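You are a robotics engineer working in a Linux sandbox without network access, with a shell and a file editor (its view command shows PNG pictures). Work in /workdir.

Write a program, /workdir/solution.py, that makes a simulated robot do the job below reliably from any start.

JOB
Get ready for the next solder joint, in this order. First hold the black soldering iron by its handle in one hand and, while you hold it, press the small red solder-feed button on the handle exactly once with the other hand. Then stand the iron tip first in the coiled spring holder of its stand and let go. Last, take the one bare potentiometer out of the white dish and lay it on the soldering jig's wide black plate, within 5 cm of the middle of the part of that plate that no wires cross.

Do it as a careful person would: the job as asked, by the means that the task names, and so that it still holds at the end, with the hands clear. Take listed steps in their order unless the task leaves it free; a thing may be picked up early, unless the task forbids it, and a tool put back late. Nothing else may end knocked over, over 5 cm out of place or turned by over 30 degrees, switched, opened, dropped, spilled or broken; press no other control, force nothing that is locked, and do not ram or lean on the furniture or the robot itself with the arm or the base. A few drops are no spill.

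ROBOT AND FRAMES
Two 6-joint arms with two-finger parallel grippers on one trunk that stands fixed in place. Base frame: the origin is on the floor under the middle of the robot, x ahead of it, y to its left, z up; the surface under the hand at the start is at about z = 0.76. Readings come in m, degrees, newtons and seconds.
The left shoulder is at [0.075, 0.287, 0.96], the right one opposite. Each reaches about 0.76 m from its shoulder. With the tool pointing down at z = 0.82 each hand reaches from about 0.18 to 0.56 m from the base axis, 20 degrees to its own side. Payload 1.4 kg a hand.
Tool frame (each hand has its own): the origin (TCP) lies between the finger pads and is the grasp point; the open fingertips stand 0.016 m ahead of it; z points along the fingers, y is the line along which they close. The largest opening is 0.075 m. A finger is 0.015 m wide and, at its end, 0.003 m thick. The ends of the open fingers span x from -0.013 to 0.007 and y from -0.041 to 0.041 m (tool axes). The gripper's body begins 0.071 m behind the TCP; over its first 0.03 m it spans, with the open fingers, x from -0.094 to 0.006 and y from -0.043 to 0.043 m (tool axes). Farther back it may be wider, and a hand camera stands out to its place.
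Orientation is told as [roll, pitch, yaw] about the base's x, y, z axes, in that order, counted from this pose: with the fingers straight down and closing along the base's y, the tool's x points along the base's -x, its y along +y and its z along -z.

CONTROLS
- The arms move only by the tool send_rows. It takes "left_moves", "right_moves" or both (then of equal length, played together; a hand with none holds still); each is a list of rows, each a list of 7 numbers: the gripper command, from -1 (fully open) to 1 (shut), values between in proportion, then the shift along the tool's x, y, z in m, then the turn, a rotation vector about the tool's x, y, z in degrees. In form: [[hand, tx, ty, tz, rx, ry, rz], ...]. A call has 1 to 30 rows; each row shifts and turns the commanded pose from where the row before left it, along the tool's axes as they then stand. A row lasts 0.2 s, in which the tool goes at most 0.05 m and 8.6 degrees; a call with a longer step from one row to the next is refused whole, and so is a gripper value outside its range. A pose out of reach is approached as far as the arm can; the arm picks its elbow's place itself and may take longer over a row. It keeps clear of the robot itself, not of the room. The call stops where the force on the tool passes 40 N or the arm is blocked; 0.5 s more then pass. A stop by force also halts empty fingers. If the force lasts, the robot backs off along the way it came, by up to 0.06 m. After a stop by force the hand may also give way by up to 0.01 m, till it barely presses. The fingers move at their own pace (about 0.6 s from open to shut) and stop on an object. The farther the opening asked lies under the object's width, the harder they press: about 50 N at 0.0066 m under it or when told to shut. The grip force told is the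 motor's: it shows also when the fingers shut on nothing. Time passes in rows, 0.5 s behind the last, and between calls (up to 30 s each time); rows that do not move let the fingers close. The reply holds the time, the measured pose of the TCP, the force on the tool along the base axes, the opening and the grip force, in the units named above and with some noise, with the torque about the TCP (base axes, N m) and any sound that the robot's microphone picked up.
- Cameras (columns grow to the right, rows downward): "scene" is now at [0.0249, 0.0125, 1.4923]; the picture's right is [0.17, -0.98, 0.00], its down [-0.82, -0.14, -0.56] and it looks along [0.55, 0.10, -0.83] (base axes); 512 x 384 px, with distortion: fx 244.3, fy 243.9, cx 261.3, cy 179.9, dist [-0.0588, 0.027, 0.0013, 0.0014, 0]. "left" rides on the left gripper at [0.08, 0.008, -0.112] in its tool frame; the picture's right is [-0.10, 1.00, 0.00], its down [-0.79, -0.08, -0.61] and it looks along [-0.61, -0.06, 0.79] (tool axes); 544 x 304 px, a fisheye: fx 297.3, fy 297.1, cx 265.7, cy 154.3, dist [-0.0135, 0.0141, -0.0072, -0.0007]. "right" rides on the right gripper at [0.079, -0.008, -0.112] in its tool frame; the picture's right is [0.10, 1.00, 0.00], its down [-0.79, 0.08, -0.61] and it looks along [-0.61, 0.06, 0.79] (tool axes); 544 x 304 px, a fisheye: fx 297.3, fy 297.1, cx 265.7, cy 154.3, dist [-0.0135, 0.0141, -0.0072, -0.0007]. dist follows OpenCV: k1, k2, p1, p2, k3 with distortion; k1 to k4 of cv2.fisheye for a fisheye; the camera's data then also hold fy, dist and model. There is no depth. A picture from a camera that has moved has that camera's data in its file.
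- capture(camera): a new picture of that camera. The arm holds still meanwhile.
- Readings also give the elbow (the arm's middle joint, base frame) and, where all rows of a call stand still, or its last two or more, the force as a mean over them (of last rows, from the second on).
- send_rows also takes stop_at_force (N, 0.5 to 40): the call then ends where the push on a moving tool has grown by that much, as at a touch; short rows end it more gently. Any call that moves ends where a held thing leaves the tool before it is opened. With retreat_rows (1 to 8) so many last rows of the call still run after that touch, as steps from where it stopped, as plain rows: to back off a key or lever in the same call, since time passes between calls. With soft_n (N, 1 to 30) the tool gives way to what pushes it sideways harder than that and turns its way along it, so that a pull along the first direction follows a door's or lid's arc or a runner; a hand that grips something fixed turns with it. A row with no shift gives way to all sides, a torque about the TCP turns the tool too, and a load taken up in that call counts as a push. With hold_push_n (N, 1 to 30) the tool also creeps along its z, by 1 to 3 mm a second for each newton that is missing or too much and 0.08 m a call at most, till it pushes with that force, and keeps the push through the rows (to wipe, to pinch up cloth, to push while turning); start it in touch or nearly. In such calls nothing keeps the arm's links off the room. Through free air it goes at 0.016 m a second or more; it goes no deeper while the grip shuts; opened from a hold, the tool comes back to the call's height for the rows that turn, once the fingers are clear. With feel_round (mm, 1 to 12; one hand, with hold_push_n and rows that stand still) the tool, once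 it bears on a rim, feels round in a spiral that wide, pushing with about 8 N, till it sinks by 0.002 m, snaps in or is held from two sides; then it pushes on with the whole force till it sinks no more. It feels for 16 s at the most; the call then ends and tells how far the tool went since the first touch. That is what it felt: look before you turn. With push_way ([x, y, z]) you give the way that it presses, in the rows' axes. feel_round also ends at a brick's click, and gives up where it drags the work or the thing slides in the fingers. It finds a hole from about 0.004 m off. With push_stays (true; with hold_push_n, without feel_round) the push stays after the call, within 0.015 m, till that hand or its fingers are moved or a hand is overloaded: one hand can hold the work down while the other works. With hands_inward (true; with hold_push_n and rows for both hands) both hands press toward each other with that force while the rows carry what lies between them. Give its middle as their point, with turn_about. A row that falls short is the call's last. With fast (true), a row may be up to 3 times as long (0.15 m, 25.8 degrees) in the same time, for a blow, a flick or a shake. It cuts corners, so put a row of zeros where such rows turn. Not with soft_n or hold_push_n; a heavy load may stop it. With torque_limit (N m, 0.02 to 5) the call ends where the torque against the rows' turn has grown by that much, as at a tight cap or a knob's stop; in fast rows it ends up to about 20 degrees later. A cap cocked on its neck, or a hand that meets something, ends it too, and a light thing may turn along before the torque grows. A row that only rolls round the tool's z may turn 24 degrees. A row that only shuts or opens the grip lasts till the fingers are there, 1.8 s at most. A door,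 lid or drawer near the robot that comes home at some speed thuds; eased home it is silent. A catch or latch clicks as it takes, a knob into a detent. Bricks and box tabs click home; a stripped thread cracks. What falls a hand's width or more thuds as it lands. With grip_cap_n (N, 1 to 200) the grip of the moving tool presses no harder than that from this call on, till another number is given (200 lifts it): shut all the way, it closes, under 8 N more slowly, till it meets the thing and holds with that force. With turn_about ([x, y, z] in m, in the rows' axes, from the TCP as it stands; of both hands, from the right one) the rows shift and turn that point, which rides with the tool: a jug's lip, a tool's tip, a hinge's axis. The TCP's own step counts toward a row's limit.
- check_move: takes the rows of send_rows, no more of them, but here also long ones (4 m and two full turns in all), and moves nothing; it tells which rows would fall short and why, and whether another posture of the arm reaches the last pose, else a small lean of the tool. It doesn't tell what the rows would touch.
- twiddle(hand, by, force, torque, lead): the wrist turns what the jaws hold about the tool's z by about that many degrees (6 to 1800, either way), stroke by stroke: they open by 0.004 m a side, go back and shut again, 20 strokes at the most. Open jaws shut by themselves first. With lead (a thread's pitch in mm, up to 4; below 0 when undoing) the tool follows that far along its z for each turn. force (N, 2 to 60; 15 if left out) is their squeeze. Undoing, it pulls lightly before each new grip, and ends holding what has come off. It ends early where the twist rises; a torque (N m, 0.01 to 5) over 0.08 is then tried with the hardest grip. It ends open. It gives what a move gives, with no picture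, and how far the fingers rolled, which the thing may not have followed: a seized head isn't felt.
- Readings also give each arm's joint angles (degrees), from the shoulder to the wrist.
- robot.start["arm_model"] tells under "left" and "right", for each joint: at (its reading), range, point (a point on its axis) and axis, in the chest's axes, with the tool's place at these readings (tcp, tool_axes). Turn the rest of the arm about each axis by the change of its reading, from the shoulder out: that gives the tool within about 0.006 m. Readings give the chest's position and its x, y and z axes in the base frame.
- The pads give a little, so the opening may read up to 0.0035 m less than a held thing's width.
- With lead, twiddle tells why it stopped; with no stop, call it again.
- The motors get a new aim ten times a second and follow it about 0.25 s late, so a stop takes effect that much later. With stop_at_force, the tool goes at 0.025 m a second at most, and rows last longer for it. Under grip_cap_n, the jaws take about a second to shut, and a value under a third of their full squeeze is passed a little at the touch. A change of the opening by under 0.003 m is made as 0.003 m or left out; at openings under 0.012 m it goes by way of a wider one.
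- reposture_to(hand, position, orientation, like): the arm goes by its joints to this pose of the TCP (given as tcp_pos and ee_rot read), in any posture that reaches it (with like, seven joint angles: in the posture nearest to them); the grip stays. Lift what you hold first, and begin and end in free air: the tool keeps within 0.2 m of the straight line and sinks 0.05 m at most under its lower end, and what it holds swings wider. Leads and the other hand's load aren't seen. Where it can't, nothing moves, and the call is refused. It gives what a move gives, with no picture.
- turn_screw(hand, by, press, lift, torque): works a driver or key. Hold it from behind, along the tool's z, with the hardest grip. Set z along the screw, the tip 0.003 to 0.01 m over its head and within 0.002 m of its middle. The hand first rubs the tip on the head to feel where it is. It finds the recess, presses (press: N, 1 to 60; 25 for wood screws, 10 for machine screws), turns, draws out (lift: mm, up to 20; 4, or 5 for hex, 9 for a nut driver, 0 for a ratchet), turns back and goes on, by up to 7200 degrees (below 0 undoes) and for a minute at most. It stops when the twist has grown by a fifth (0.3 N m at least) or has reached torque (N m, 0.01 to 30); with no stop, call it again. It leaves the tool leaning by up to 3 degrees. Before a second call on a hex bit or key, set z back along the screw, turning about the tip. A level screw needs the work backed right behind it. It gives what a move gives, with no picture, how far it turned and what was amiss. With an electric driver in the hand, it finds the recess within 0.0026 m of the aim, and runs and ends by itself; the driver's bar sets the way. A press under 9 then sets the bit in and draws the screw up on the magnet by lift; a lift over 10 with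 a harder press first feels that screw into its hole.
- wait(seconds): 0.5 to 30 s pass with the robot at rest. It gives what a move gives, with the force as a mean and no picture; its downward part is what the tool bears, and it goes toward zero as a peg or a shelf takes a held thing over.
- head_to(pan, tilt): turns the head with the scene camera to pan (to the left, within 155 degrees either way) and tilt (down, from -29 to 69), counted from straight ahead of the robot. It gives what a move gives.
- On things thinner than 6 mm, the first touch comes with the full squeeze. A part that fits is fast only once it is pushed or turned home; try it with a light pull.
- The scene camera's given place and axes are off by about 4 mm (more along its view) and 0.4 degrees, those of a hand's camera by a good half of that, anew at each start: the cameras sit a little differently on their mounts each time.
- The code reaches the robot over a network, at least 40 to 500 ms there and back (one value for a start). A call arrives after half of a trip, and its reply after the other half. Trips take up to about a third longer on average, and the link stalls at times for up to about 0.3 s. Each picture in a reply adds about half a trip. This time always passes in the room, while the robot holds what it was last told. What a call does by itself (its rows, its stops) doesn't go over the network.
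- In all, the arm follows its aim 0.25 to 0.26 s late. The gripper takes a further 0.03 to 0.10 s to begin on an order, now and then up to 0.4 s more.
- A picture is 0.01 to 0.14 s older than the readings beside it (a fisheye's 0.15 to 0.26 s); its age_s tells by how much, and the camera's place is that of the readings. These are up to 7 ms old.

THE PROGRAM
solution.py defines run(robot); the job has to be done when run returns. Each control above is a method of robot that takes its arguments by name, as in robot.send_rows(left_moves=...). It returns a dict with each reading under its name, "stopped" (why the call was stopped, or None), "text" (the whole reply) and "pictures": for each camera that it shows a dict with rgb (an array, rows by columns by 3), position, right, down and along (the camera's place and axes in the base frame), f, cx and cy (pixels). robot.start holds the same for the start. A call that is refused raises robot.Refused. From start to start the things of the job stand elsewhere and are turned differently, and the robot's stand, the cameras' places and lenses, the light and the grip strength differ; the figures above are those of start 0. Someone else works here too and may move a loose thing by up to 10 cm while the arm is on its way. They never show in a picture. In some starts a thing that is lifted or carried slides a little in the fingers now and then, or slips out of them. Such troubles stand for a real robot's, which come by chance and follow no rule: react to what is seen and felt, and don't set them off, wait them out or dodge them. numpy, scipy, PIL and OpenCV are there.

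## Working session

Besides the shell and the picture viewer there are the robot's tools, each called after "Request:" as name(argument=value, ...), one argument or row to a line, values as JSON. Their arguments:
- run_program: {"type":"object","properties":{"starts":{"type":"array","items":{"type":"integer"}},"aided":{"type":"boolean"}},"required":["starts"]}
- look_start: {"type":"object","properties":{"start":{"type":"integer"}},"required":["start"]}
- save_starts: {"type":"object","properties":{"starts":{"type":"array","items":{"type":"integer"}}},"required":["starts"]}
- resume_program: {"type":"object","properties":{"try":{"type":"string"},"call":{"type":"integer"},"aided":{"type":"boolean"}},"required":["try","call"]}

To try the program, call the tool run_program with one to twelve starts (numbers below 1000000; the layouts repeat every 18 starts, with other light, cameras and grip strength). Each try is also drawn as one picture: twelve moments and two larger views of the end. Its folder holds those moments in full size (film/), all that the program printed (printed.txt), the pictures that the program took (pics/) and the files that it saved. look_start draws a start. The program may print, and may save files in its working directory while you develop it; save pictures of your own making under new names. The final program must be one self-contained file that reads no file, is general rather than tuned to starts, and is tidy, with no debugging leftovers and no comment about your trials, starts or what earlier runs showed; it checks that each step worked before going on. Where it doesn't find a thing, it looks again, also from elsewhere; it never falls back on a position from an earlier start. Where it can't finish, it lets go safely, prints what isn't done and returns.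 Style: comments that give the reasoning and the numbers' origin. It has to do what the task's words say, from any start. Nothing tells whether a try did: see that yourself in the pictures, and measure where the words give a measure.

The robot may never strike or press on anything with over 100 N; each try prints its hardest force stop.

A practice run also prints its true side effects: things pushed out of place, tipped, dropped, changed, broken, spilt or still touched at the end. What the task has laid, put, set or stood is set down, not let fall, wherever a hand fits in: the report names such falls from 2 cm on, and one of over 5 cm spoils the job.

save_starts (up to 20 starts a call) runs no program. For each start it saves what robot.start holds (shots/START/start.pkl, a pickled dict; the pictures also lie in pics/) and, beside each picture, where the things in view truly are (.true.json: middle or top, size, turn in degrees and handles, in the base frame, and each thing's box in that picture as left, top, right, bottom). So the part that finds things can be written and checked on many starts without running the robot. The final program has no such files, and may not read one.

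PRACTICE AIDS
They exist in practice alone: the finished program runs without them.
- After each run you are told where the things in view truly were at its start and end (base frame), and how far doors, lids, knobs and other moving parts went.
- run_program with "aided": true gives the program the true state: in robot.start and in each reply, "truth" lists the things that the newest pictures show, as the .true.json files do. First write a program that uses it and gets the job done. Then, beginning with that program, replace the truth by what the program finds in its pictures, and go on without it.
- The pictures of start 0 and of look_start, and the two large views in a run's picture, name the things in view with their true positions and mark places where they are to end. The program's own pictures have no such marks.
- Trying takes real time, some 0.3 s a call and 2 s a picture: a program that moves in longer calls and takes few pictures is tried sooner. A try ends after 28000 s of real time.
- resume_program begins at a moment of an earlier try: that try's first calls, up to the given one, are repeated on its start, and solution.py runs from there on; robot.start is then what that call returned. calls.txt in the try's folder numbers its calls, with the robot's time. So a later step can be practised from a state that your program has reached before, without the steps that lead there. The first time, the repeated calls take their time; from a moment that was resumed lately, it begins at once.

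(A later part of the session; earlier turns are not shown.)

```bash
cd /workdir && ls && cat v && ./v 37 ' S ' | cut -c1-420
```

```text
__pycache__
build.sh
job.py
lib.py
mot.py
pics
runs
shots
solution.py
src
start0
tmp
tools.py
v
#!/bin/sh
# view dev logs: ./v RUN [grep pattern]
for d in /workdir/runs/$(printf %03d $1)_start*; do echo "== $d"; sed 's/stopped in row.*was asked.*got/force stop/' $d/dev.txt | grep -E "${2:-.}"; done
== /workdir/runs/037_start36
== /workdir/runs/037_start37
[c61 p16 t71.4] S K2 rows 1 clicks 0 1 0 travel -0 right [-4.3  1.1 -0.6] left [-1.8  6.1 -4.4] h [0.9, -1.4, -2.6, -4.7, -6.2, -6.4, -6.4] [-0.0, -0.0, -0.0, -0.0, -0.0, -0.0, -0.0] xz 0
[c78 p17 t93.5] S K1 rows 3 clicks 0 3 0 travel 1.3 right [-2.9  1.2  0. ] left [-2.   4.4 -3.8] h [4.8, 3.0, 1.2, -1.0, -3.7, -3.4, -5.2, -5.6, -7.2, -6.7, -7.2] [-0.0, -0.0, -0.0, -0.0, -0.0, -0.0, -0.0, -0.0, -0.0, -0.0, -0.0] xz 0
[c93 p18 t112.4] S K0 rows 1 clicks 0 1 0 travel 2 right [-2.   0.8 -1. ] left [-1.9  1.  -3.1] h [-0.5, -3.9, -5.0, -5.5, -7.2, -8.9, -10.4, -10.6, -10.6] [-0.0, -0.0, -0.0, -0.0, -0.0, -0.0, -0.0, -0.0, 0.0] xz 0
[c106 p19 t130.4] S K3 rows 3 clicks 0 3 0 travel 1.1 right [-1.5  2.   0.4] left [-3.5  8.2 -8.3] h [4.9, 4.3, 1.4, -0.1, -1.5, -0.9, -1.1] [-0.0, -0.0, -0.0, -0.0, -0.0, -0.0, -0.0] xz 0.11
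[c121 p20 t151.1] S K4 rows 1 clicks 0 0 0 travel -0 right [-4.5  1.2 -2.6] left [-5.5  9.6 -3.1] h [2.3, 2.4, -0.2, -3.0, -6.0, -6.4, -7.4, -7.5, -7.8] [-0.0, -0.0, -0.0, -0.0, -0.0, -0.0, -0.0, -0.0, -0.0] xz -0.11
[c132 p20 t166.8] S K2 rows 3 clicks 0 2 0 travel 1 right [-3.5  2.  -0.3] left [ -3.7   8.2 -10. ] h [-0.0, -0.0, -1.8, -3.4, -3.2, -2.0] [-0.0, -0.0, -0.0, -0.0, -0.0, -0.0] xz 0
[c148 p20 t188.0] S K1 rows 1 clicks 0 1 0 travel -0 right [-2.3 -1.4 -2.4] left [-3.   5.4 -5.5] h [0.6, -0.8, -1.7, -3.7, -5.6, -5.8, -7.7, -9.6, -10.7, -11.2, -11.2] [-0.0, -0.0, -0.0, -0.0, -0.0, -0.0, -0.0, -0.0, -0.0, -0.0, -0.0] xz 0
[c163 p20 t208.5] S K0 rows 3 clicks 0 1 0 travel 2 right [-1.9  0.8 -0.6] left [-1.3  1.5 -2.8] h [-1.1, -2.6, -2.9, -4.8, -6.2, -7.7, -9.3, -11.1, -11.6, -11.7] [-0.0, -0.0, -0.0, -0.0, -0.0, -0.0, -0.0, -0.0, -0.0, -0.0] xz 0
[c180 p20 t231.3] S K3 rows 1 clicks 0 1 0 travel -0 right [-0.5 -1.4 -0.8] left [-2.1 10.2 -4. ] h [5.3, 4.6, 2.4, -0.2, -0.1, -2.1, -3.7, -5.1, -6.7, -8.4, -8.1, -8.5] [-0.0, -0.0, -0.0, -0.0, -0.0, -0.0, -0.0, -0.0, -0.0, -0.0, -0.0, -0.0] xz 0.11
[c197 p20 t254.4] S K4 rows 3 clicks 0 0 0 travel -0 right [-4.1  1.5 -1. ] left [-2.6  5.  -2.3] h [-0.3, -0.9, -1.9, -3.2, -5.3, -6.6, -8.3, -9.4, -11.1, -12.1, -12.2, -12.1] [-0.0, -0.0, -0.0, -0.0, -0.0, -0.0, -0.0, -0.0, -0.0, -0.0, -0.0, -0.0] xz -0.11
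== /workdir/runs/037_start39
== /workdir/runs/037_start41
[c60 p16 t61.2] S K2 rows 1 clicks 0 2 0 travel 2 right [-5.   2.  -0.9] left [-4.   4.3 -4.7] h [0.0, -3.4, -3.5, -4.4, -4.7, -5.3, -5.3] [-0.0, -0.0, -0.0, -0.0, -0.0, 0.2, 0.2] xz 0
[c76 p17 t80.0] S K1 rows 3 clicks 0 4 0 travel 2 right [-3.8  0.6 -0.9] left [-1.4  4.  -5.8] h [3.7, 2.2, 0.6, -0.8, -2.8, -4.6, -4.8, -5.9, -5.7, -5.8] [-0.0, -0.0, -0.0, -0.0, -0.0, -0.0, -0.0, 0.2, -0.0, -0.0] xz 0
[c91 p18 t97.0] S K0 rows 1 clicks 0 2 0 travel 2 right [-2.6  0.4 -0.5] left [-2.2  1.1 -3.5] h [2.6, -2.0, -3.8, -3.9, -5.3, -6.8, -8.0, -8.1, -7.9] [-0.0, -0.0, -0.0, -0.0, -0.0, -0.0, 0.0, 0.0, 0.0] xz 0
[c101 p19 t110.3] S K3 rows 3 clicks 0 2 0 travel 0.8 right [-3.7  1.5  0. ] left [-2.8  7.2 -9.9] h [5.9, 2.7, 2.7, 2.2] [-0.0, -0.0, -0.0, -0.0] xz 0.11
[c117 p20 t130.4] S K4 rows 1 clicks 0 0 0 travel -0 right [-4.3  1.7 -3.2] left [-4.4  4.3 -4.3] h [2.5, -0.3, -2.9, -3.3, -4.5, -5.7, -8.5, -8.8, -9.3, -9.5] [-0.0, -0.0, -0.0, -0.0, -0.0, -0.0, -0.0, -0.0, -0.0, -0.0] xz -0.11
[c128 p20 t145.1] S K2 rows 3 clicks 0 4 0 travel 1.7 right [-4.1  1.7 -0.3] left [-3.4  4.3 -3.5] h [-3.1, -4.1, -6.2, -6.8, -7.2, -7.1] [-0.0, -0.0, -0.0, -0.0, -0.0, -0.0] xz 0
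[c144 p20 t164.4] S K1 rows 1 clicks 0 2 0 travel 1.3 right [-4.6  1.3 -3.1] left [-3.5  3.6 -7. ] h [2.7, 1.0, -1.0, -0.8, -3.7, -3.8, -6.1, -6.0, -7.2, -7.4, -7.7] [-0.0, -0.0, -0.0, -0.0, -0.0, -0.0, -0.0, -0.0, -0.0, -0.0, 0.2] xz 0
[c156 p20 t180.4] S K0 rows 3 clicks 0 2 0 travel 2 right [-1.8  0.4 -0.2] left [-2.2  0.4 -3.5] h [-3.1, -3.4, -7.8, -8.5, -9.5, -10.0, -10.0] [-0.0, -0.0, -0.0, -0.0, -0.0, 0.0, 0.0] xz 0
[c174 p20 t202.1] S K3 rows 1 clicks 0 2 1 travel 0.3 right [-3.5  2.2 -1.1] left [-3.4  4.3 -2.4] h [4.6, 4.5, 3.6, 0.8, 0.7, -2.2, -2.2, -3.1, -3.1, -5.6, -7.1, -6.9, -7.1] [-0.0, -0.0, -0.0, -0.0, -0.0, -0.0, -0.0, -0.0, -0.0, -0.0, -0.0, -0.0, -0.0] xz 0.11
[c212 p30 t250.1] S K2 rows 1 clicks 0 2 0 travel 2 right [-3.7  1.4 -2.3] left [-3.4  2.9 -6.1] h [2.9, -0.8, -1.6, -3.1, -5.0, -4.9, -5.2] [-0.0, -0.0, -0.0, -0.0, -0.0, -0.0, -0.0] xz 0
[c229 p31 t269.8] S K1 rows 3 clicks 0 4 0 travel 1.7 right [-2.6  0.7 -0.2] left [-2.4  2.7 -3.1] h [6.0, 3.9, 1.7, 1.7, 0.5, -1.4, -4.7, -4.8, -6.1, -5.8, -5.6] [-0.0, -0.0, -0.0, -0.0, -0.0, -0.0, -0.0, -0.0, 0.4, -0.0, -0.0] xz 0
[c242 p32 t284.8] S K0 rows 1 clicks 0 1 0 travel 2 right [-1.6 -0.3 -1.3] left [-1.6  0.1 -3.6] h [-3.1, -3.0, -4.3, -4.8, -6.5, -6.5, -6.6] [-0.0, -0.0, -0.0, -0.0, 0.8, 0.7, 0.7] xz 0
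[c252 p33 t297.9] S K3 rows 3 clicks 0 2 0 travel 0.1 right [-1.5  1.1  0.4] left [-3.1  4.5 -4. ] h [4.3, 0.4, 0.9, 0.0] [-0.0, -0.0, -0.0, -0.0] xz 0.11
[c263 p34 t312.3] S K4 rows 1 clicks 0 1 0 travel -0 right [-3.7  1.1 -2.2] left [-4.8  6.3 -6.2] h [-0.8, -1.2, -4.0, -3.2, -3.6] [-0.0, -0.0, 0.0, -0.0, -0.0] xz -0.11
[c274 p34 t327.0] S K2 rows 3 clicks 0 4 0 travel 1.3 right [-4.4  2.5 -0.3] left [-3.5  5.6 -2.7] h [1.3, -1.8, -1.1, -4.3, -4.7, -4.6] [-0.0, -0.0, -0.0, -0.0, -0.0, -0.0] xz 0
[c285 p34 t340.9] S K1 rows 1 clicks 0 3 0 travel 2 right [-4.1  0.7 -1.2] left [-2.5  2.5 -4.5] h [-1.5, -2.0, -5.2, -6.0, -6.3, -6.3] [-0.0, -0.0, -0.0, -0.0, -0.0, 0.1] xz 0
[c298 p34 t356.9] S K0 rows 3 clicks 0 1 0 travel 2 right [-1.3  0.2 -0.2] left [-1.3  0.2 -2.8] h [1.2, 1.1, -2.9, -3.9, -5.3, -6.7, -7.1, -6.6] [-0.0, -0.0, -0.0, -0.0, -0.0, -0.0, 0.0, 0.1] xz 0
[c312 p34 t374.6] S K3 rows 1 clicks 0 2 0 travel 1.7 right [-2.2  1.7 -0.1] left [-2.7  3.7 -3.8] h [6.6, 4.6, 1.1, 1.2, -1.3, -1.4, -3.9, -3.7, -3.8] [-0.0, -0.0, -0.0, -0.0, -0.0, -0.0, -0.0, -0.0, -0.0] xz 0.11
[c321 p34 t388.2] S K4 rows 3 clicks 0 1 0 travel -0 right [-3.8  1.5 -0.5] left [-3.6  7.5 -3.6] h [-1.2, -2.9, -2.9, -3.1] [-0.0, -0.0, -0.0, -0.0] xz -0.11
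== /workdir/runs/037_start50
[c95 p28 t98.6] S K2 rows 1 clicks 0 2 0 travel 2 right [-1.2  0.  -0.8] left [-2.3  1.8 -2.2] h [1.5, 1.3, 1.0] [0.3, 0.3, 0.5] xz -0
[c106 p29 t112.5] S K1 rows 3 clicks 0 1 0 travel 2 right [-2.   0.3 -0.5] left [-1.5  1.2 -2. ] h [0.4, 0.3, -0.4, -0.5, -0.5] [0.1, 0.1, 0.9, 0.8, 0.9] xz 0
[c117 p30 t125.9] S K0 rows 1 clicks 0 1 0 travel 2 right [-1.2 -0.4 -0.5] left [-1.2 -0.1 -2.5] h [3.3, 3.0, 0.8, 1.0, 0.4] [-0.0, -0.0, 0.1, 0.0, 0.5] xz 0
[c127 p31 t139.6] S K3 rows 3 clicks 0 4 0 travel 1.7 right [-3.5  1.1 -0.5] left [-3.7  4.2 -2.8] h [5.3, 2.6, 2.1, 2.2] [-0.0, -0.0, -0.0, -0.0] xz 0.11
[c136 p32 t151.5] S K4 rows 1 clicks 0 2 0 travel 2 right [-2.5  1.9 -0.5] left [-3.2  4.3 -2.6] h [-0.0, -0.3, -0.1] [-0.0, 0.2, 0.2] xz -0.11
[c145 p32 t164.3] S K2 rows 3 clicks 0 2 0 travel 2 right [-2.   0.6 -0.5] left [-0.7  3.  -2.2] h [1.8, 0.3, 0.6, -0.1] [-0.0, 0.2, 0.1, 0.4] xz -0
[c153 p32 t175.6] S K1 rows 1 clicks 0 1 0 travel 2 right [-1.2 -1.1 -1. ] left [-2.1 -1.2 -4.1] h [0.5, -0.2, -0.2] [-0.0, 0.1, 0.0] xz 0
[c161 p32 t187.2] S K0 rows 3 clicks 0 1 0 travel 2 right [-0.8 -0.2 -0.4] left [-1.3  0.8 -3.2] h [0.1, -0.0, -0.2] [-0.0, -0.0, -0.0] xz 0
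[c174 p32 t204.6] S K3 rows 1 clicks 0 2 0 travel 2 right [-3.5  2.6 -0.5] left [-3.7  5.8 -2.1] h [6.7, 5.7, 4.2, 3.6, 3.0, 0.2, 1.1, 1.0] [-0.0, -0.0, -0.0, -0.0, -0.0, 0.7, 0.4, 0.0] xz 0.11
[c185 p32 t219.9] S K4 rows 3 clicks 0 1 0 travel 2 right [-2.3  1.9 -0.5] left [-3.7  2.2 -2.2] h [2.7, 1.2, 0.3, -0.5, -1.0, -0.9] [-0.0, -0.0, -0.0, -0.0, 0.5, 0.4] xz -0.11
== /workdir/runs/037_start52
[c65 p20 t68.3] S K2 rows 1 clicks 0 2 0 travel 2 right [-2.5  1.1 -1.4] left [-2.8  3.3 -3.7] h [0.2, -1.5, -3.1, -3.0, -3.1] [-0.0, -0.0, 0.2, 0.0, 0.0] xz -0
[c76 p21 t82.6] S K1 rows 3 clicks 0 1 0 travel 2 right [-1.8  0.  -0.1] left [-1.1  0.4 -2.2] h [-2.0, -3.3, -4.7, -4.6, -4.6] [-0.0, -0.0, 0.0, 0.0, 0.1] xz 0
[c89 p22 t98.5] S K0 rows 1 clicks 0 1 0 travel 2 right [-0.5  0.1 -0.2] left [-1.   0.  -1.7] h [1.1, -0.1, -1.4, -2.6, -3.5, -3.9, -3.9] [-0.0, -0.0, -0.0, -0.0, 0.0, 0.4, 0.4] xz 0
[c103 p23 t116.8] S K3 rows 3 clicks 0 2 0 travel 2 right [-3.7  2.  -0.1] left [-3.5  3.5 -2.6] h [7.1, 5.0, 3.2, 0.7, 1.0, -1.5, -1.5, -1.6] [-0.0, -0.0, -0.0, -0.0, -0.0, 0.0, -0.0, -0.0] xz 0.11
[c116 p24 t133.1] S K4 rows 1 clicks 0 2 0 travel 2 right [-3.2  0.8 -1.2] left [-3.5  2.6 -4. ] h [0.3, -0.1, -1.0, -1.4, -3.2, -3.3, -3.3] [-0.0, -0.0, -0.0, -0.0, 0.3, 0.3, 0.2] xz -0.11
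[c124 p24 t144.9] S K2 rows 3 clicks 0 1 0 travel 2 right [-2.1  1.2  0.3] left [-1.9  2.7 -2.2] h [-3.0, -3.2, -3.4] [-0.0, -0.0, 0.3] xz -0
[c137 p24 t161.9] S K1 rows 1 clicks 0 1 0 travel 2 right [-1.9 -0.7 -0.5] left [-2.1 -0.6 -2.5] h [1.1, -1.7, -3.7, -4.5, -4.7, -5.3, -5.5, -5.7] [-0.0, -0.0, -0.0, 0.0, 0.0, 0.4, 0.6, 0.6] xz 0
[c149 p24 t177.7] S K0 rows 3 clicks 0 1 0 travel 2 right [-0.8 -0.5 -0.4] left [-1.4 -0.1 -2.5] h [2.4, 0.8, -1.3, -2.5, -4.4, -4.4, -4.6] [-0.0, -0.0, -0.0, -0.0, 0.0, -0.0, 0.0] xz 0
[c161 p24 t194.0] S K3 rows 1 clicks 0 2 0 travel 1.7 right [-2.5  2.4 -0.6] left [-4.6  4.7 -4.4] h [4.1, 2.3, 1.5, 0.2, -1.6, -1.5, -1.5] [-0.0, -0.0, -0.0, -0.0, 0.1, -0.0, -0.0] xz 0.11
[c172 p24 t210.8] S K4 rows 3 clicks 0 2 0 travel 2 right [-4.7  4.3 -0.3] left [-4.9  6.6 -3.4] h [-1.2, -1.8, -2.6, -3.5, -3.8, -4.1] [-0.0, -0.0, -0.0, -0.0, 0.0, 0.1] xz -0.11
== /workdir/runs/037_start56
[c58 p16 t64.2] S K2 rows 1 clicks 0 2 0 travel 2 right [-1.4  0.7 -0.3] left [-1.9  3.3 -3.2] h [-0.2, -0.7, 0.3] [-0.0, -0.0, -0.0] xz 0
[c68 p17 t77.0] S K1 rows 3 clicks 0 1 0 travel 1.7 right [-1.5  0.7  0.1] left [-2.4  0.8 -1.6] h [-1.1, -2.0, -2.0, -2.0] [-0.0, 0.1, -0.0, -0.0] xz 0
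[c78 p18 t89.5] S K0 rows 1 clicks 0 1 0 travel 2 right [-1.6  1.5 -0.9] left [-2.6  1.2 -2.9] h [-1.0, -1.9, -2.1, -1.8] [-0.0, 0.0, -0.0, 0.0] xz 0
[c90 p19 t105.2] S K3 rows 3 clicks 0 1 0 travel 2 right [-2.9  1.9  0.1] left [-3.5  2.4 -2.1] h [6.8, 5.2, 3.9, 1.5, 2.1, 1.0] [-0.0, -0.0, -0.0, -0.0, -0.0, 0.1] xz 0.11
[c100 p20 t118.2] S K4 rows 1 clicks 0 4 0 travel -0 right [-3.2  1.  -0.4] left [-3.5  8.2 -2.9] h [-0.3, -1.4, -1.8, -1.6] [-0.0, -0.0, -0.0, -0.0] xz -0.11
[c110 p20 t132.3] S K2 rows 3 clicks 0 1 0 travel 2 right [-2.9  1.4 -1. ] left [-3.   2.6 -3.4] h [0.7, -0.6, -2.7, -3.3, -3.3] [-0.0, -0.0, -0.0, 0.0, -0.0] xz 0
[c122 p20 t148.2] S K1 rows 1 clicks 0 3 0 travel 1.5 right [-1.6  0.8 -0.4] left [-2.   3.7 -2.9] h [1.7, 0.3, -1.2, -2.3, -4.9, -5.2, -5.3] [-0.0, -0.0, -0.0, -0.0, -0.0, -0.0, -0.0] xz 0
[c134 p20 t164.1] S K0 rows 3 clicks 0 1 0 travel 2 right [-1.1  0.4 -0.2] left [-1.4  0.3 -2.1] h [0.2, -2.7, -3.8, -5.8, -6.8, -6.8, -6.7] [-0.0, -0.0, -0.0, -0.0, 0.2, 0.2, 0.2] xz 0
[c149 p20 t183.6] S K3 rows 1 clicks 0 2 0 travel 1.5 right [-3.1  1.6 -0.2] left [-2.6  5.5 -3.2] h [7.0, 4.6, 3.8, 1.8, 1.9, -0.7, -1.8, -3.1, -3.1, -2.9] [-0.0, -0.0, -0.0, -0.0, -0.0, -0.0, -0.0, -0.0, -0.0, -0.0] xz 0.11
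[c159 p20 t198.9] S K4 rows 3 clicks 0 3 0 travel 0 right [-6.2  2.8 -3. ] left [-2.2 11.9 -6.2] h [-0.4, -1.4, -4.1, -4.0, -3.9] [-0.0, -0.0, -0.0, -0.0, -0.0] xz -0.11
== /workdir/runs/037_start57
== /workdir/runs/037_start59
[c62 p16 t73.2] S K2 rows 1 clicks 0 1 0 travel 2 right [-3.2  1.4 -0.4] left [-2.6  2.4 -3. ] h [2.8, -1.2, -1.2, -2.4, -2.9, -3.4, -3.1] [-0.0, -0.0, -0.0, -0.0, 0.0, 0.4, 0.0] xz 0
[c73 p17 t88.7] S K1 rows 3 clicks 0 2 0 travel 0.6 right [-1.9 -0.2 -0.5] left [-1.4  1.9 -1.3] h [2.4, -0.1, -2.8, -2.8, -3.1] [-0.0, -0.0, -0.0, -0.0, 0.0] xz 0
[c85 p18 t104.8] S K0 rows 1 clicks 0 2 0 travel 2 right [-1.9  0.4 -1.4] left [-1.8  0.4 -4.3] h [3.6, 0.2, 0.1, -3.5, -3.5, -3.9] [-0.0, -0.0, -0.0, -0.0, 0.0, 0.5] xz 0
[c99 p19 t123.7] S K3 rows 3 clicks 0 4 0 travel 1.8 right [-4.8  1.2 -0.7] left [-3.8  3.7 -3.5] h [8.1, 4.7, 4.7, 1.5, 1.1, -0.8, -1.3, -1.0] [-0.0, -0.0, -0.0, -0.0, -0.0, -0.0, -0.0, -0.0] xz 0.11
[c115 p20 t144.4] S K4 rows 1 clicks 0 0 0 travel -0 right [-3.   2.  -0.3] left [-3.5  2.8 -1.4] h [5.4, 3.3, 0.9, 0.8, -1.0, -2.5, -3.8, -5.2, -5.2, -5.1] [-0.0, -0.0, -0.0, -0.0, -0.0, -0.0, -0.0, -0.0, -0.0, -0.0] xz -0.11
[c126 p20 t160.2] S K2 rows 3 clicks 0 1 0 travel 2 right [-3.4  1.3 -0.1] left [-3.1  1.9 -3.3] h [1.6, -1.1, -1.6, -3.7, -3.6, -3.5] [-0.0, -0.0, -0.0, 0.3, 0.1, -0.0] xz 0
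[c138 p20 t176.8] S K1 rows 1 clicks 0 1 0 travel 2 right [-2.9  1.  -0.8] left [-3.9  0.7 -3.5] h [2.9, 2.1, -1.1, -2.6, -3.9, -3.9, -4.2] [-0.0, -0.0, -0.0, -0.0, 0.1, -0.0, -0.0] xz 0
[c149 p20 t192.6] S K0 rows 3 clicks 0 1 0 travel 2 right [-1.5  0.4  0. ] left [-1.6  0.6 -2.3] h [2.2, -1.0, -1.5, -4.9, -4.2, -5.0] [-0.0, -0.0, -0.0, 0.1, 0.1, 0.6] xz 0
[c159 p20 t207.6] S K3 rows 1 clicks 0 2 0 travel 0.3 right [-3.2  1.  -0.7] left [-3.7  6.7 -6.6] h [9.4, 7.2, 3.7, 4.2, 3.3] [-0.0, -0.0, -0.0, -0.0, -0.0] xz 0.11
[c173 p20 t227.2] S K4 rows 3 clicks 0 0 0 travel -0 right [-2.8  0.9 -0.4] left [-3.2  2.  -0.8] h [1.7, 0.9, -0.6, -3.2, -5.0, -5.4, -6.1, -6.6, -6.4] [-0.0, -0.0, -0.0, -0.0, -0.0, -0.0, -0.0, -0.0, -0.0] xz -0.11
== /workdir/runs/037_start60
== /workdir/runs/037_start64
== /workdir/runs/037_start65
```

```bash
cd /workdir && cat src/d_job.py
```

```text
# --------------------------------------------------------------------------------- job

HEAD_POSES = [(0, 55), (-20, 60), (20, 60), (0, 45)]    # pan and tilt; the first shows all


def survey(rig, find, what):
    """Find something in the head's picture, from other angles too."""
    for pan, tilt in HEAD_POSES:
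        rig.head_to(pan, tilt)
        found = find(rig.look())
        if found is not None:
            return found
    raise Trouble(f"the head doesn't see {what}")


def iron_on_bench(picture):
    for button, degrees in find_irons(bench_view(picture, IRON_Z + BUTTON_OVER_AXIS, 0.002)):
        if button[1] < 0.2:    # within the right arm's reach
            return button, degrees
    return None


def mouth_on_bench(picture):
    return find_mouth(bench_view(picture, MOUTH_Z, 0.002))


class CoilWatch:
    """The head's and the left hand's camera, both at rest, watch the iron come into the coil."""

    def __init__(self, rig, room):
        """The left fingers keep `room` (m) from the head's line of sight to the coil."""
        self.rig, self.mouth = rig, survey(rig, mouth_on_bench, "the coil")
        aside = unit(np.cross(UP, self.mouth - rig.head))

        def post(degrees, distance):
            """The camera looks down at the mouth by 28 degrees. With the fingers 41 degrees off
            upright, 0.15 above the mouth show between them."""
            axes = tool_axes(-level(degrees), UP, 90 + 41)
            sight = level(degrees) * np.cos(np.radians(28)) - UP * np.sin(np.radians(28))
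            return self.mouth - distance * sight - axes @ HAND_CAMERA, axes

        def strain(pose):
            ends = pose[0] + (FINGERTIP + np.outer([-1, 1], [0, 0.041, 0])) @ pose[1].T
            return rig.left.strain(pose) if min((ends - self.mouth) @ aside) > room else np.inf

        # The wider the angle between the two lines of sight, the better they fix a place.
        pose = easiest([((70 - angle) / 15 + (distance - 0.25) * 15,
                         post(heading(self.mouth) - angle, distance))
                        for angle in (40, 45, 50, 60, 70)
                        for distance in (0.25, 0.275, 0.3, 0.35, 0.4)], strain)
        log("post", pose[0], rig.left.solve(pose))
        rig.left.set_opening(FULL_OPENING)
        rig.swing({rig.left: pose})
        self.empty = [rig.look(rig.left), rig.look()]
        for picture, slack in zip(self.empty, (12.0, 1.0)):
            # Both cameras see the mouth: that takes out the error of each one's direction.
            picture.anchor(self._mouth_in(picture, slack), self.mouth)

    def _mouth_in(self, picture, slack):
        """A point on the line of sight to the mouth, at most `slack` degrees off the expected one."""
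        expected = unit(self.mouth - picture.place)
        # To a camera that points some degrees off, the mouth has its true size on another level.
        for rise in (0.0, 0.025, -0.025):
            seen = find_mouth(TopView(picture, self.mouth, 0.09, MOUTH_Z + rise, 0.001))
            if seen is not None and unit(seen - picture.place) @ expected > np.cos(np.radians(slack)):
                return seen
        raise Trouble("the coil is no longer where it was")

    def _again(self, empty):
        """A new picture from the same place, with the corrected axes of the empty one."""
        new, picture = self.rig.look(self.rig.left if empty.fisheye else None), copy.copy(empty)
        picture.rgb = new.rgb
        if empty.fisheye:
            picture.centre = empty.centre + np.median(flow(empty, new), 0)
        return picture

    def held_iron(self, height, left):
        """Where the iron's axis passes the mouth, its lean, and its tip's height over the mouth."""
        sights = []
        for empty, reach in zip(self.empty, (0.04, 0.03)):
            picture = self._again(empty)
            if empty.fisheye and height > 0:
                self._mouth_in(picture, 2.0)
            sights.append(sight_iron(empty, picture, self.mouth, height, reach, left, 0.13))
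            height = sights[0][3]
        across, offsets, leans, heights, matches = (np.array(v) for v in zip(*sights))
        offset, lean = (np.r_[np.linalg.solve(across[:, :2], v), 0] for v in (offsets, leans))
        # An iron beyond the mouth looks higher than it is; its middle is what was matched.
        sight = self.mouth - self.empty[0].place
        beyond = (offset + lean * (height + 0.06)) @ flat(sight) / (flat(sight) @ flat(sight))
        height += beyond * sight[2]
        log("measure", (offset * 1000).round(1), np.degrees(lean).round(1), height, "match", matches.round(2), heights)
        self.rig.debug("measure")
        # An iron matches by 0.7 and more, stray changes by under 0.4.
        if matches.min() < 0.5:
            raise Trouble("the iron isn't seen over the coil")
        return offset, lean, height

    def iron_stands(self, left):
        """Whether a camera sees the handle rise from the coil. One is enough, since the other
        may have it before something black."""
        for empty in self.empty[::-1]:
            _, offset, lean, height, match = sight_iron(empty, self._again(empty), self.mouth,
                                                        -COIL_DEPTH, 0.02, left, 0.19)
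            log("stands", offset, np.degrees(lean), height, match)
            if match > 0.5 and abs(offset) < 0.03:
                return True
        return False


class IronJob:
    """Pick the iron up, press its button and stand it in the coil."""

    NAME = "pressing the iron's button and standing it in its coil"
    # The iron is held behind its button, so that the other hand gets at that, and with the
    # camera on the tip's side: only so can the wrist stand it up. The fingers stand 80 degrees
    # off the tip. With less, the cables catch behind the fingers' wide roots; with more, the
    # camera hangs as low as the tape roll beside the stand.
    BEHIND, ANGLE = 0.045, 80
    AHEAD, ABOVE = tool_axes(level(0), UP, ANGLE)[[0, 2]]    # the iron's directions in tool axes

    def __init__(self, rig):
        self.rig, self.hand = rig, rig.right
        self.lay = None    # the hand's pose where it took the iron
        self.gripped = False
        self.presses = 0
        self.room = 0.025  # for the watch on the coil: its radius and the left hand's error

    def axes(self, degrees):
        """The hand's axes for a level iron with this heading."""
        return tool_axes(level(degrees), UP, self.ANGLE)

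    def holding(self):
        return self.gripped and 0.015 < self.hand.gap < 0.032    # handle and hose: 0.025

    def check_hold(self):
        if not self.holding():
            raise Trouble("the iron is not in the hand")

    def attempt(self):
        if not self.holding():
            self.pick()
        if not self.presses:
            self.press()
        self.stand()

    def _seen_below(self, button, degrees, slack):
        """Find the iron again with the hand's camera, near where it should be."""
        view = TopView(self.rig.look(self.hand), button, slack + 0.03, IRON_Z + BUTTON_OVER_AXIS,
                       0.001)
        for place, found in find_irons(view, degrees + np.arange(-60.0, 60.0, 1.0)):
            if np.linalg.norm(place - button) < slack:
                return place, found
        raise Trouble("the iron is no longer where it was")

    def _button_in_hand(self):
        """The button as the hand's camera sees it: its pixels, and its place in tool axes."""
        hand = self.hand
        picture, above = self.rig.look(hand), hand.axes @ self.ABOVE
        # With the fingertips on the bench the button's top lies 0.007 over the TCP.
        expected = hand.tcp + hand.axes @ (self.BEHIND * self.AHEAD + 0.007 * self.ABOVE)
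        mask = red_spot(picture, expected, 90)
        if mask is None:
            self.gripped = False    # fingers that don't shut may only have caught the hose
            raise Trouble("the right hand doesn't see the button")
        ray = picture.ray(pixels_of(mask).mean(0))
        button = picture.place + ray * ((expected - picture.place) @ above) / (ray @ above)
        return mask, (button - hand.tcp) @ hand.axes

    def pick(self):
        rig, hand = self.rig, self.hand
        rig.park(rig.left, hand)
        button, degrees = survey(rig, iron_on_bench, "the iron")
        log("head iron", button, degrees)

        def over(height, ahead=0.0):
            """The pose over the grasp; the jaws turn the iron a little if the wrist can't."""
            # Handle and feed hose together have their middle 0.003 left of the button.
            tcp = (flat(button) + (ahead - self.BEHIND) * level(degrees)
                   + 0.003 * level(degrees + 90) + UP * (BENCH_Z + 0.017 + height))
            return easiest([(abs(turn) / 2, (tcp, self.axes(degrees + turn)))
                            for turn in range(-20, 21, 4)], hand.strain)

        hand.set_opening(0.055)
        rig.swing({hand: over(0.11, 0.08)})
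        button, degrees = self._seen_below(button, degrees, 0.13)
        log("look iron", button, degrees)
        for _ in range(4):
            aim = button
            rig.move(hand, *over(0.045))
            button, degrees = self._seen_below(button, degrees, 0.06)
            log("hover iron", button, degrees)
            if np.linalg.norm(button - aim) < 0.015:
                break
        rig.place(hand, *over(0.035))
        rig.touch_down(hand, over(0.0)[0][2])
        _, button = self._button_in_hand()
        log("before grip", button @ self.AHEAD, button[1])
        if abs(button @ self.AHEAD - self.BEHIND) > 0.012 or abs(button[1] - 0.003) > 0.013:
            raise Trouble("the handle is not between the fingers")
        rig.fingers(hand, 0.0)
        log("gap", hand.gap)
        self.gripped, self.lay = True, (hand.tcp, hand.axes)
        self.check_hold()
        rig.rise(hand, 0.86)
        self.check_hold()

    def press(self):
        rig, holder, presser = self.rig, self.hand, self.rig.left

        def presser_side(degrees):
            """From the iron's left, 68 degrees off its tip, which is easy for both wrists."""
            return level(degrees + 68)

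        def presser_axes(degrees):
            """Shut fingers across the iron, one flank down, the camera toward the tip.

            A fingertip's edge would dig into the button and catch on it; the flat flank doesn't.
            It slopes by 11 degrees, so it is nearly level when the fingers dip by 17.
            """
            side = presser_side(degrees)
            return tool_axes(-side * np.cos(np.radians(17)) - UP * np.sin(np.radians(17)),
                             np.cross(side, UP), 0)

        def strain(option):
            tcp, degrees = option
            return (holder.strain((tcp, self.axes(degrees)))
                    + presser.strain((tcp + self.BEHIND * level(degrees), presser_axes(degrees))))

        # The iron stays low and near the clear place where it lay, in case it slips, but far
        # enough out for the left wrist to pass the trunk.
        near = np.array([max(self.lay[0][0], 0.35), self.lay[0][1], 0.91])
        tcp, degrees = easiest([(15 * np.hypot(x, y) + abs(degrees - 80) / 30,
                                 (near + [x, y, 0], degrees))
                                for x in (0.0, 0.03) for y in (0.0, 0.04, 0.08, 0.12)
                                for degrees in (70, 80, 90)], strain)
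        log("press at", tcp, degrees, strain((tcp, degrees)))
        rig.move(holder, tcp, self.axes(degrees))
        # A joint's friction holds best against the way that it last came. So the holding wrist
        # nods the tip down and up, and then doesn't give way under the press.
        rig.follow({holder: [holder.nodded(nod) for nod in (3, 3, 1, -0.7)]})
        self.check_hold()

        whole, in_hand = self._button_in_hand()
        button = holder.tcp + holder.axes @ in_hand
        side, axes = presser_side(degrees), presser_axes(degrees)
        log("in hand", in_hand, "button", button)

        def aim_again():
            """The left camera gives the line to the button; how far along it is kept as it was."""
            picture = rig.look(presser)
            mask = red_spot(picture, button, 70)
            if mask is None:
                raise Trouble("the left hand doesn't see the button")
            ray = picture.ray(pixels_of(mask).mean(0))
            return picture.place + ray * (ray @ (button - picture.place)), ray

        presser.set_opening(0.0)
        rig.swing({presser: (button + 0.08 * side + 0.10 * UP - axes @ FINGERTIP, axes)})
        rig.move(presser, button + 0.045 * side + 0.05 * UP - axes @ FINGERTIP, axes)
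        button, ray = aim_again()
        log("left sees", button, ray)
        # The right camera looks squarely at the button. The fingertip creeps along the left
        # camera's line till it hides part of the button from there: that gives the missing depth.
        button, was_short = button - 0.012 * ray, False
        for _ in range(10):
            rig.place(presser, button + 0.028 * UP - axes @ FINGERTIP, axes)
            self.check_hold()
            button, ray = aim_again()
            red = redness(cv2.GaussianBlur(rig.look(holder).rgb, (0, 0), 0.8)) > 0.2
            hidden = 1 - red[whole].mean()
            tip = presser.tcp + presser.axes @ FINGERTIP
            log("hover", (tip - button) * 1000, "share", hidden)
            if hidden < 0.12:
                button, was_short = button + 0.009 * ray, True
                continue
            # The slanting fingertip hides the button's 0.008 of width within 0.012 of travel.
            short = 0.012 * (0.5 - hidden)
            button = button + ray * ((tip - button) @ side - short) / (ray @ side)
            if hidden < 0.88 or was_short:
                break
        else:
            raise Trouble("the fingertip didn't come over the button")

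        self._stroke(button, axes)
        self._withdraw_left()

    def _stroke(self, button, axes):
        """One press, made slowly and by the wrist's pitch joint alone.

        A hand that comes fast, or whose wrist is pushed back, moves in jerks: the button springs
        out and clicks again. A wrist that does the pushing is kept from going back by its friction.
        """
        rig, presser = self.rig, self.rig.left
        heard = rig.clicks
        touch = button + 0.005 * UP - axes @ FLANK, axes    # the button is seen by its side
        rig.place(presser, *presser.tipped(touch, -0.02))
        self.check_hold()
        top = presser.tcp[2]
        drop = top - touch[0][2]
        rig.tip(presser, drop, 16)
        # The soft wrist has to be told 0.011 past the touch for the click and 0.016 for a full
        # press, and the touch may come 0.01 late. 0.04 in all press with no more than 7 N.
        further = 3
        for _ in range(27):
            further -= rig.clicks > heard
            rig.tip(presser, 0.0015, 3)
< truncated lines 310-314 >
...p - 0.005, 5)
        self.presses = rig.clicks - heard
        log("clicks", self.presses)
        if not self.presses:
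            raise Trouble("the button didn't click")

    def _withdraw_left(self):
        left = self.rig.left
        if abs(left.joints - self.rig.PARKED).max() > 10:
            self.rig.move(left, left.tcp - 0.08 * left.axes[:, 2] + 0.05 * UP)
            self.rig.park(left)

    def _wait_aside(self):
        """Hold the iron level over the place where it lay, out of the cameras' way to the coil."""
        rig, hand = self.rig, self.hand
        aside = flat(self.lay[0]) + UP * 0.87, self.lay[1]
        if (hand.axes @ self.AHEAD)[2] < -0.5:
            rig.rise(hand, MOUTH_Z + 0.21)    # the tip, 0.16 under the TCP, then clears the coil
            rig.swing({hand: (aside[0] + UP * 0.06, aside[1])})
        rig.move(hand, *aside)

    def stand(self):
        rig, hand = self.rig, self.hand
        self._wait_aside()
        self.check_hold()
        self.room += 0.015    # so that a further attempt looks from elsewhere
        watch = CoilWatch(rig, self.room - 0.015)
        tip = self._button_in_hand()[1] - BUTTON_OVER_AXIS * self.ABOVE + TIP_AHEAD * self.AHEAD

        def tip_over(height, axes):
            return watch.mouth + UP * height - axes @ tip, axes

        def upright(degrees):
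            return tool_axes(-UP, -level(degrees), self.ANGLE)

        # Fingers that point 55 degrees off the head's line of sight leave it a view of the iron.
        axes = easiest([(abs(off - 55) / 20, upright(heading(watch.mouth - rig.head) + off))
                        for off in range(35, 90, 10)],
                       lambda axes: hand.strain(tip_over(-COIL_DEPTH, axes), tip_over(0.04, axes)))
        log("upright", hand.solve(tip_over(0.04, axes)), hand.solve(tip_over(-COIL_DEPTH, axes)))
        # Turn it upright on the way, high enough for the tip to pass over everything. The cables
        # trail back to the right; with the fingers pointing ahead they fall beside the hand.
        goal = tip_over(0.06, axes)[0]
        rig.rise(hand, 0.93)
        rig.swing({hand: (flat(hand.tcp + goal) / 2 + UP * goal[2], upright(-5))})
        self.check_hold()
        rig.move(hand, goal, axes)
        height = 0.04
        rig.move(hand, *tip_over(height, axes), 0.008)

        def left():
            return -hand.axes[:, 1]

        def astray(offset, shunned=0.003):
            """The feed tube stands out to the left, so the barrel belongs right of the middle."""
            return offset + shunned * flat(left())

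        # The mouth leaves the tip 0.009 of room, so a wrist that keeps overshooting may settle
        # for less than the best.
        for slack in (0.004, 0.004, 0.005, 0.006, 0.007, 0.007):
            self.check_hold()
            offset, lean, height = watch.held_iron(height, left())
            if np.linalg.norm(astray(offset)) < slack and np.linalg.norm(lean) < 0.1:
                break
            # Bring the tip over the mouth, and right the iron about it if need be: small turns
            # of the wrist come out twice as large as they are told.
            goal = hand.tcp + hand.axes @ tip - astray(offset) - lean * height + UP * (0.025 - height)
            axes = hand.axes
            if np.linalg.norm(lean) > 0.06:
                axes = cv2.Rodrigues(np.cross(lean, UP) * 0.5)[0] @ axes
            rig.place(hand, goal - axes @ tip, axes)
            height = 0.025
        else:
            raise Trouble("the iron's tip didn't come over the coil's mouth")

        def tip_z():
            return (hand.tcp + hand.axes @ tip)[2]

        # In along the iron's own axis, at first only so far that both cameras see the barrel.
        mouth_z = tip_z() - height
        rig.glide(hand, hand.tcp - astray(offset) - (UP + lean) * (height + 0.03), step=0.004,
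                  stop_at_force=15)
        self.check_hold()
        offset, lean, height = watch.held_iron(tip_z() - mouth_z, left())
        if np.linalg.norm(offset) > MOUTH_RADIUS + 0.002:
            raise Trouble("the iron's tip went beside the coil")
        # The hose's nut reaches 0.016 to the left, and passes the rim only with the barrel well
        # right of the middle. If it does rest on the rim, 0.01 short, it slides in once the iron
        # is free, whereas a push would tip the light stand. So the last part goes by feel.
        floor = (mouth_z + tip_z() - height) / 2 - COIL_DEPTH    # by both measured heights
        rig.glide(hand, hand.tcp - astray(offset, 0.007) - UP * max(tip_z() - floor - 0.028, 0.006),
                  step=0.003, stop_at_force=15)
        rig.touch_down(hand, hand.tcp[2] - tip_z() + floor + 0.007)
        log("short", tip_z() - floor, rig.reading["right_wrist_force"])
        self.rig.debug("short")
        self.check_hold()
        side = left()
        self.gripped = False
        # Opened wider, a finger would get under the cables' arch. The hand backs out and rises
        # on the trunk's side before it swings over them.
        rig.fingers(hand, 0.045)
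        self.rig.debug("opened")
        rig.move(hand, hand.tcp - 0.08 * hand.axes[:, 2], step=0.012)
        self.rig.debug("backed")
        rig.move(hand, hand.tcp + [-0.05, 0, 0.06])
        rig.park(hand)
        if not watch.iron_stands(side):
            raise Trouble("the iron isn't seen standing in the coil")

    def back_off(self):
        """After trouble: both hands clear, ready for another attempt."""
        rig, hand = self.rig, self.hand
        self._withdraw_left()
        if self.holding():
            return
        self.gripped = False
        if hand.grip > 0.9 and hand.gap > 0.003 and hand.tcp[2] > self.lay[0][2] + 0.05:
            # What is still caught is let go low, yet with the fingers clear of a lying button.
            self._wait_aside()
            rig.move(hand, self.lay[0] + 0.04 * UP, step=0.008)
        rig.fingers(hand, FULL_OPENING)
        rig.park(hand)

    def give_up(self):
        """Lay the iron back where it lay."""
        if self.holding():
            self._wait_aside()
            self.rig.touch_down(self.hand, self.lay[0][2])
            self.rig.fingers(self.hand, 0.055)
        self.rig.park(self.hand)


class PotJob:
    """Take the potentiometer out of the dish and lay it on the plate."""

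    NAME = "laying the potentiometer on the jig's plate"
    # Its speck includes the shaft. With the speck here, in tool axes, the pads cover the can.
    SPECK = np.array([-0.004, 0.0, 0.013])
    CARRY = 0.035    # over the dish's floor, whose rim is 0.018 high

    def __init__(self, rig):
        self.rig, self.hand = rig, rig.left
        rig.park(rig.left, rig.right)
        rig.head_to(*HEAD_POSES[0])
        self.untouched = rig.look()    # tells later which specks are new
        self.last = None               # where the potentiometer last was
        self.taken = None              # the hand's pose where it took the potentiometer
        self.over_ground = None        # the TCP's height over the ground there

    def axes(self, place, heights):
        """Fingers down and across the shaft, leaning away from the shoulder as far as need be."""
        def leaning(degrees):
            return (turned(np.cross(place - self.hand.points[0], UP), degrees)
                    @ tool_axes(level(90), UP, 90))
        return easiest([(degrees / 8, leaning(degrees)) for degrees in range(0, 41, 5)],
                       lambda axes: self.hand.strain(*[(place + UP * h, axes) for h in heights]))

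    def holding(self):
        return self.hand.grip > 0.9 and 0.004 < self.hand.gap < 0.028    # the can is 0.014 wide

    def check_hold(self):
        if not self.holding():
            raise Trouble("the potentiometer is not in the hand")

    def attempt(self):
        if not self.holding():
            self.pick()
        self.lay()

    def _likely_places(self, picture):
        """The specks in the dish, then new ones near where the potentiometer last was; or None."""
        places, near = [], self.last
        # Only the left arm's side is searched; sheets of paper elsewhere look much like a dish.
        dish = find_dish(TopView(picture, (0.47, 0.3), (0.33, 0.28), DISH_Z + 0.008, 0.003))
        if dish is not None:
            middle, degrees = dish
            near = middle if near is None else near
            places = [place for place, _ in find_pots(picture, middle, 0.08)
                      if abs((place - middle) @ level(degrees)) < 0.067
                      and abs((place - middle) @ level(degrees + 90)) < 0.042][:2]
        if near is not None:
            then = find_pots(self.untouched, near, 0.17)
            places += [place for place, score in find_pots(picture, near, 0.15)
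                       if not any(np.linalg.norm(place - old) < 0.012 and was > score / 2
                                  for old, was in then)][:3]
        return places or None

    @staticmethod
    def _seen_below(picture, pot, slack):
        """The potentiometer in the hand's picture, near where it should be; or None."""
        found = find_pots(picture, pot, slack, pot[2])
        log("specks", [(p.round(4).tolist(), round(float(q), 2)) for p, q in found])
        return min((place for place, score in found if score > 0.3),
                   key=lambda place: np.linalg.norm(place - pot), default=None)

    def _find(self):
        """Bring the hand over the potentiometer. Returns its place and the ground's height."""
        rig, hand = self.rig, self.hand
        rig.park(hand, rig.right)
        hand.set_opening(0.06)
        for guess in survey(rig, self._likely_places, "the potentiometer"):
            log("head pot", guess)
            try:
                axes = self.axes(guess, (0.0, 0.09))
            except Trouble:
                continue
            rig.swing({hand: (guess + UP * 0.09, axes)})
            picture = rig.look(hand)
            ground = PLATE_Z if plate_below(picture, guess) else DISH_Z    # after a slip, either
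            pot = self._seen_below(picture, guess + UP * (ground - DISH_Z), 0.04)
            if pot is not None:
                return pot, ground
        raise Trouble("the left hand doesn't see the potentiometer")

    def pick(self):
        rig, hand = self.rig, self.hand
        self.last, ground = self._find()
        axes = self.axes(self.last, (0.0, 0.04))

        def tcp_height(gap):
            """With the lower fingertip on the ground."""
            return ground + max(-(axes @ (FINGERTIP + [0, y, 0]))[2]
                                for y in (-gap / 2 - 0.003, gap / 2 + 0.003))

        def astray():
            return flat(self.last - hand.tcp - hand.axes @ self.SPECK)

        # Down in stages, with a look after each. Never up: the wrist would swing 0.01 aside.
        hand.set_opening(0.04)
        for clear, step, slack in ((0.045, 0.008, 0.01), (0.028, 0.004, 0.005), (0.014, 0.003, 0.003)):
            for _ in range(5):
                height = min(tcp_height(0.04) + clear, hand.tcp[2])
                rig.move(hand, flat(self.last - axes @ self.SPECK) + UP * height, axes, step)
                pot = self._seen_below(rig.look(hand), self.last, 0.025)
                if pot is None:
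                    raise Trouble("the potentiometer is no longer where it was")
                self.last = pot
                log("stage", clear, round((hand.tcp[2] - tcp_height(0.04)) * 1000, 1), astray() * 1000)
                if np.linalg.norm(astray()) < slack:
                    break
        if np.linalg.norm(astray()) > 0.006:
            raise Trouble("the fingers didn't come round the potentiometer")
        # A finger that rests on the light dish drags it along, so most of the closing comes first.
        # It is gentle, since a hard pinch on the round can would flick it away.
        rig.fingers(hand, 0.026, grip_cap_n=7)
        rig.touch_down(hand, tcp_height(0.026))
        for force in (7, 25):
            rig.fingers(hand, 0.0, grip_cap_n=force)
            log("gap", hand.gap)
            self.check_hold()
        self.taken, self.over_ground = (hand.tcp, hand.axes), hand.tcp[2] - ground
        rig.rise(hand, DISH_Z + self.over_ground + self.CARRY)
        self.check_hold()

    def _set_down(self, height):
        rig, hand = self.rig, self.hand
        rig.touch_down(hand, height)
        self.check_hold()
        self.last = hand.tcp
        # Wide enough for the fingers to pass it when the wrist swings aside on the way up.
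        rig.fingers(hand, 0.045)
        rig.park(hand)

    def lay(self):
        rig, hand = self.rig, self.hand
        goal = survey(rig, find_plate, "the jig's plate")
        axes = self.axes(goal, (0.015, 0.05))
        rig.move(hand, flat(goal) + UP * (DISH_Z + self.over_ground + self.CARRY), axes, 0.015)
        self.check_hold()
        log("over plate", goal, hand.tcp, hand.gap)
        if not plate_below(rig.look(hand), hand.tcp + hand.axes @ self.SPECK):
            raise Trouble("the jig's plate is no longer where it was")
        self._set_down(PLATE_Z + self.over_ground)

        def laid(picture):
            middle = find_plate(picture)
            found = [] if middle is None else find_pots(picture, middle, 0.04, PLATE_Z + 0.008)
            log("laid", middle, found)
            return True if any(score > 0.15 for _, score in found) else None

        survey(rig, laid, "the potentiometer in the middle of the plate")

    def back_off(self):
        """After trouble: the hand out of the head's view, ready for another attempt."""
        rig, hand = self.rig, self.hand
        if self.holding():
            rig.rise(hand, self.taken[0][2] + self.CARRY)
            rig.move(hand, flat(self.taken[0]) + UP * hand.tcp[2], self.taken[1], 0.015)
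            return
        if hand.grip > 0.9:
            self.last = hand.tcp
        rig.fingers(hand, 0.04)
        rig.park(hand)

    def give_up(self):
        """Put the potentiometer back where it lay."""
        if self.holding():
            self._set_down(self.taken[0][2])


def carry_out(job, refused):
    """Attempt a job a few times; None when it is done, else what went wrong last."""
    for _ in range(7):
        try:
            return job.attempt()
        except (Trouble, refused) as trouble:
            reason = trouble
        print(f"While {job.NAME}: {reason}.")
        with contextlib.suppress(Trouble, refused):
            job.back_off()
    with contextlib.suppress(Trouble, refused):
        job.give_up()
    return reason


def run(robot):
    rig = Rig(robot)
    iron, pot = IronJob(rig), PotJob(rig)
    for job in (iron, pot):
        reason = carry_out(job, robot.Refused)
        if reason is not None:
            print(f"Not done: {job.NAME}, since {reason}.")
    if iron.presses != 1:
        print(f"Not done: one press of the feed button; it clicked {iron.presses} times.")
```

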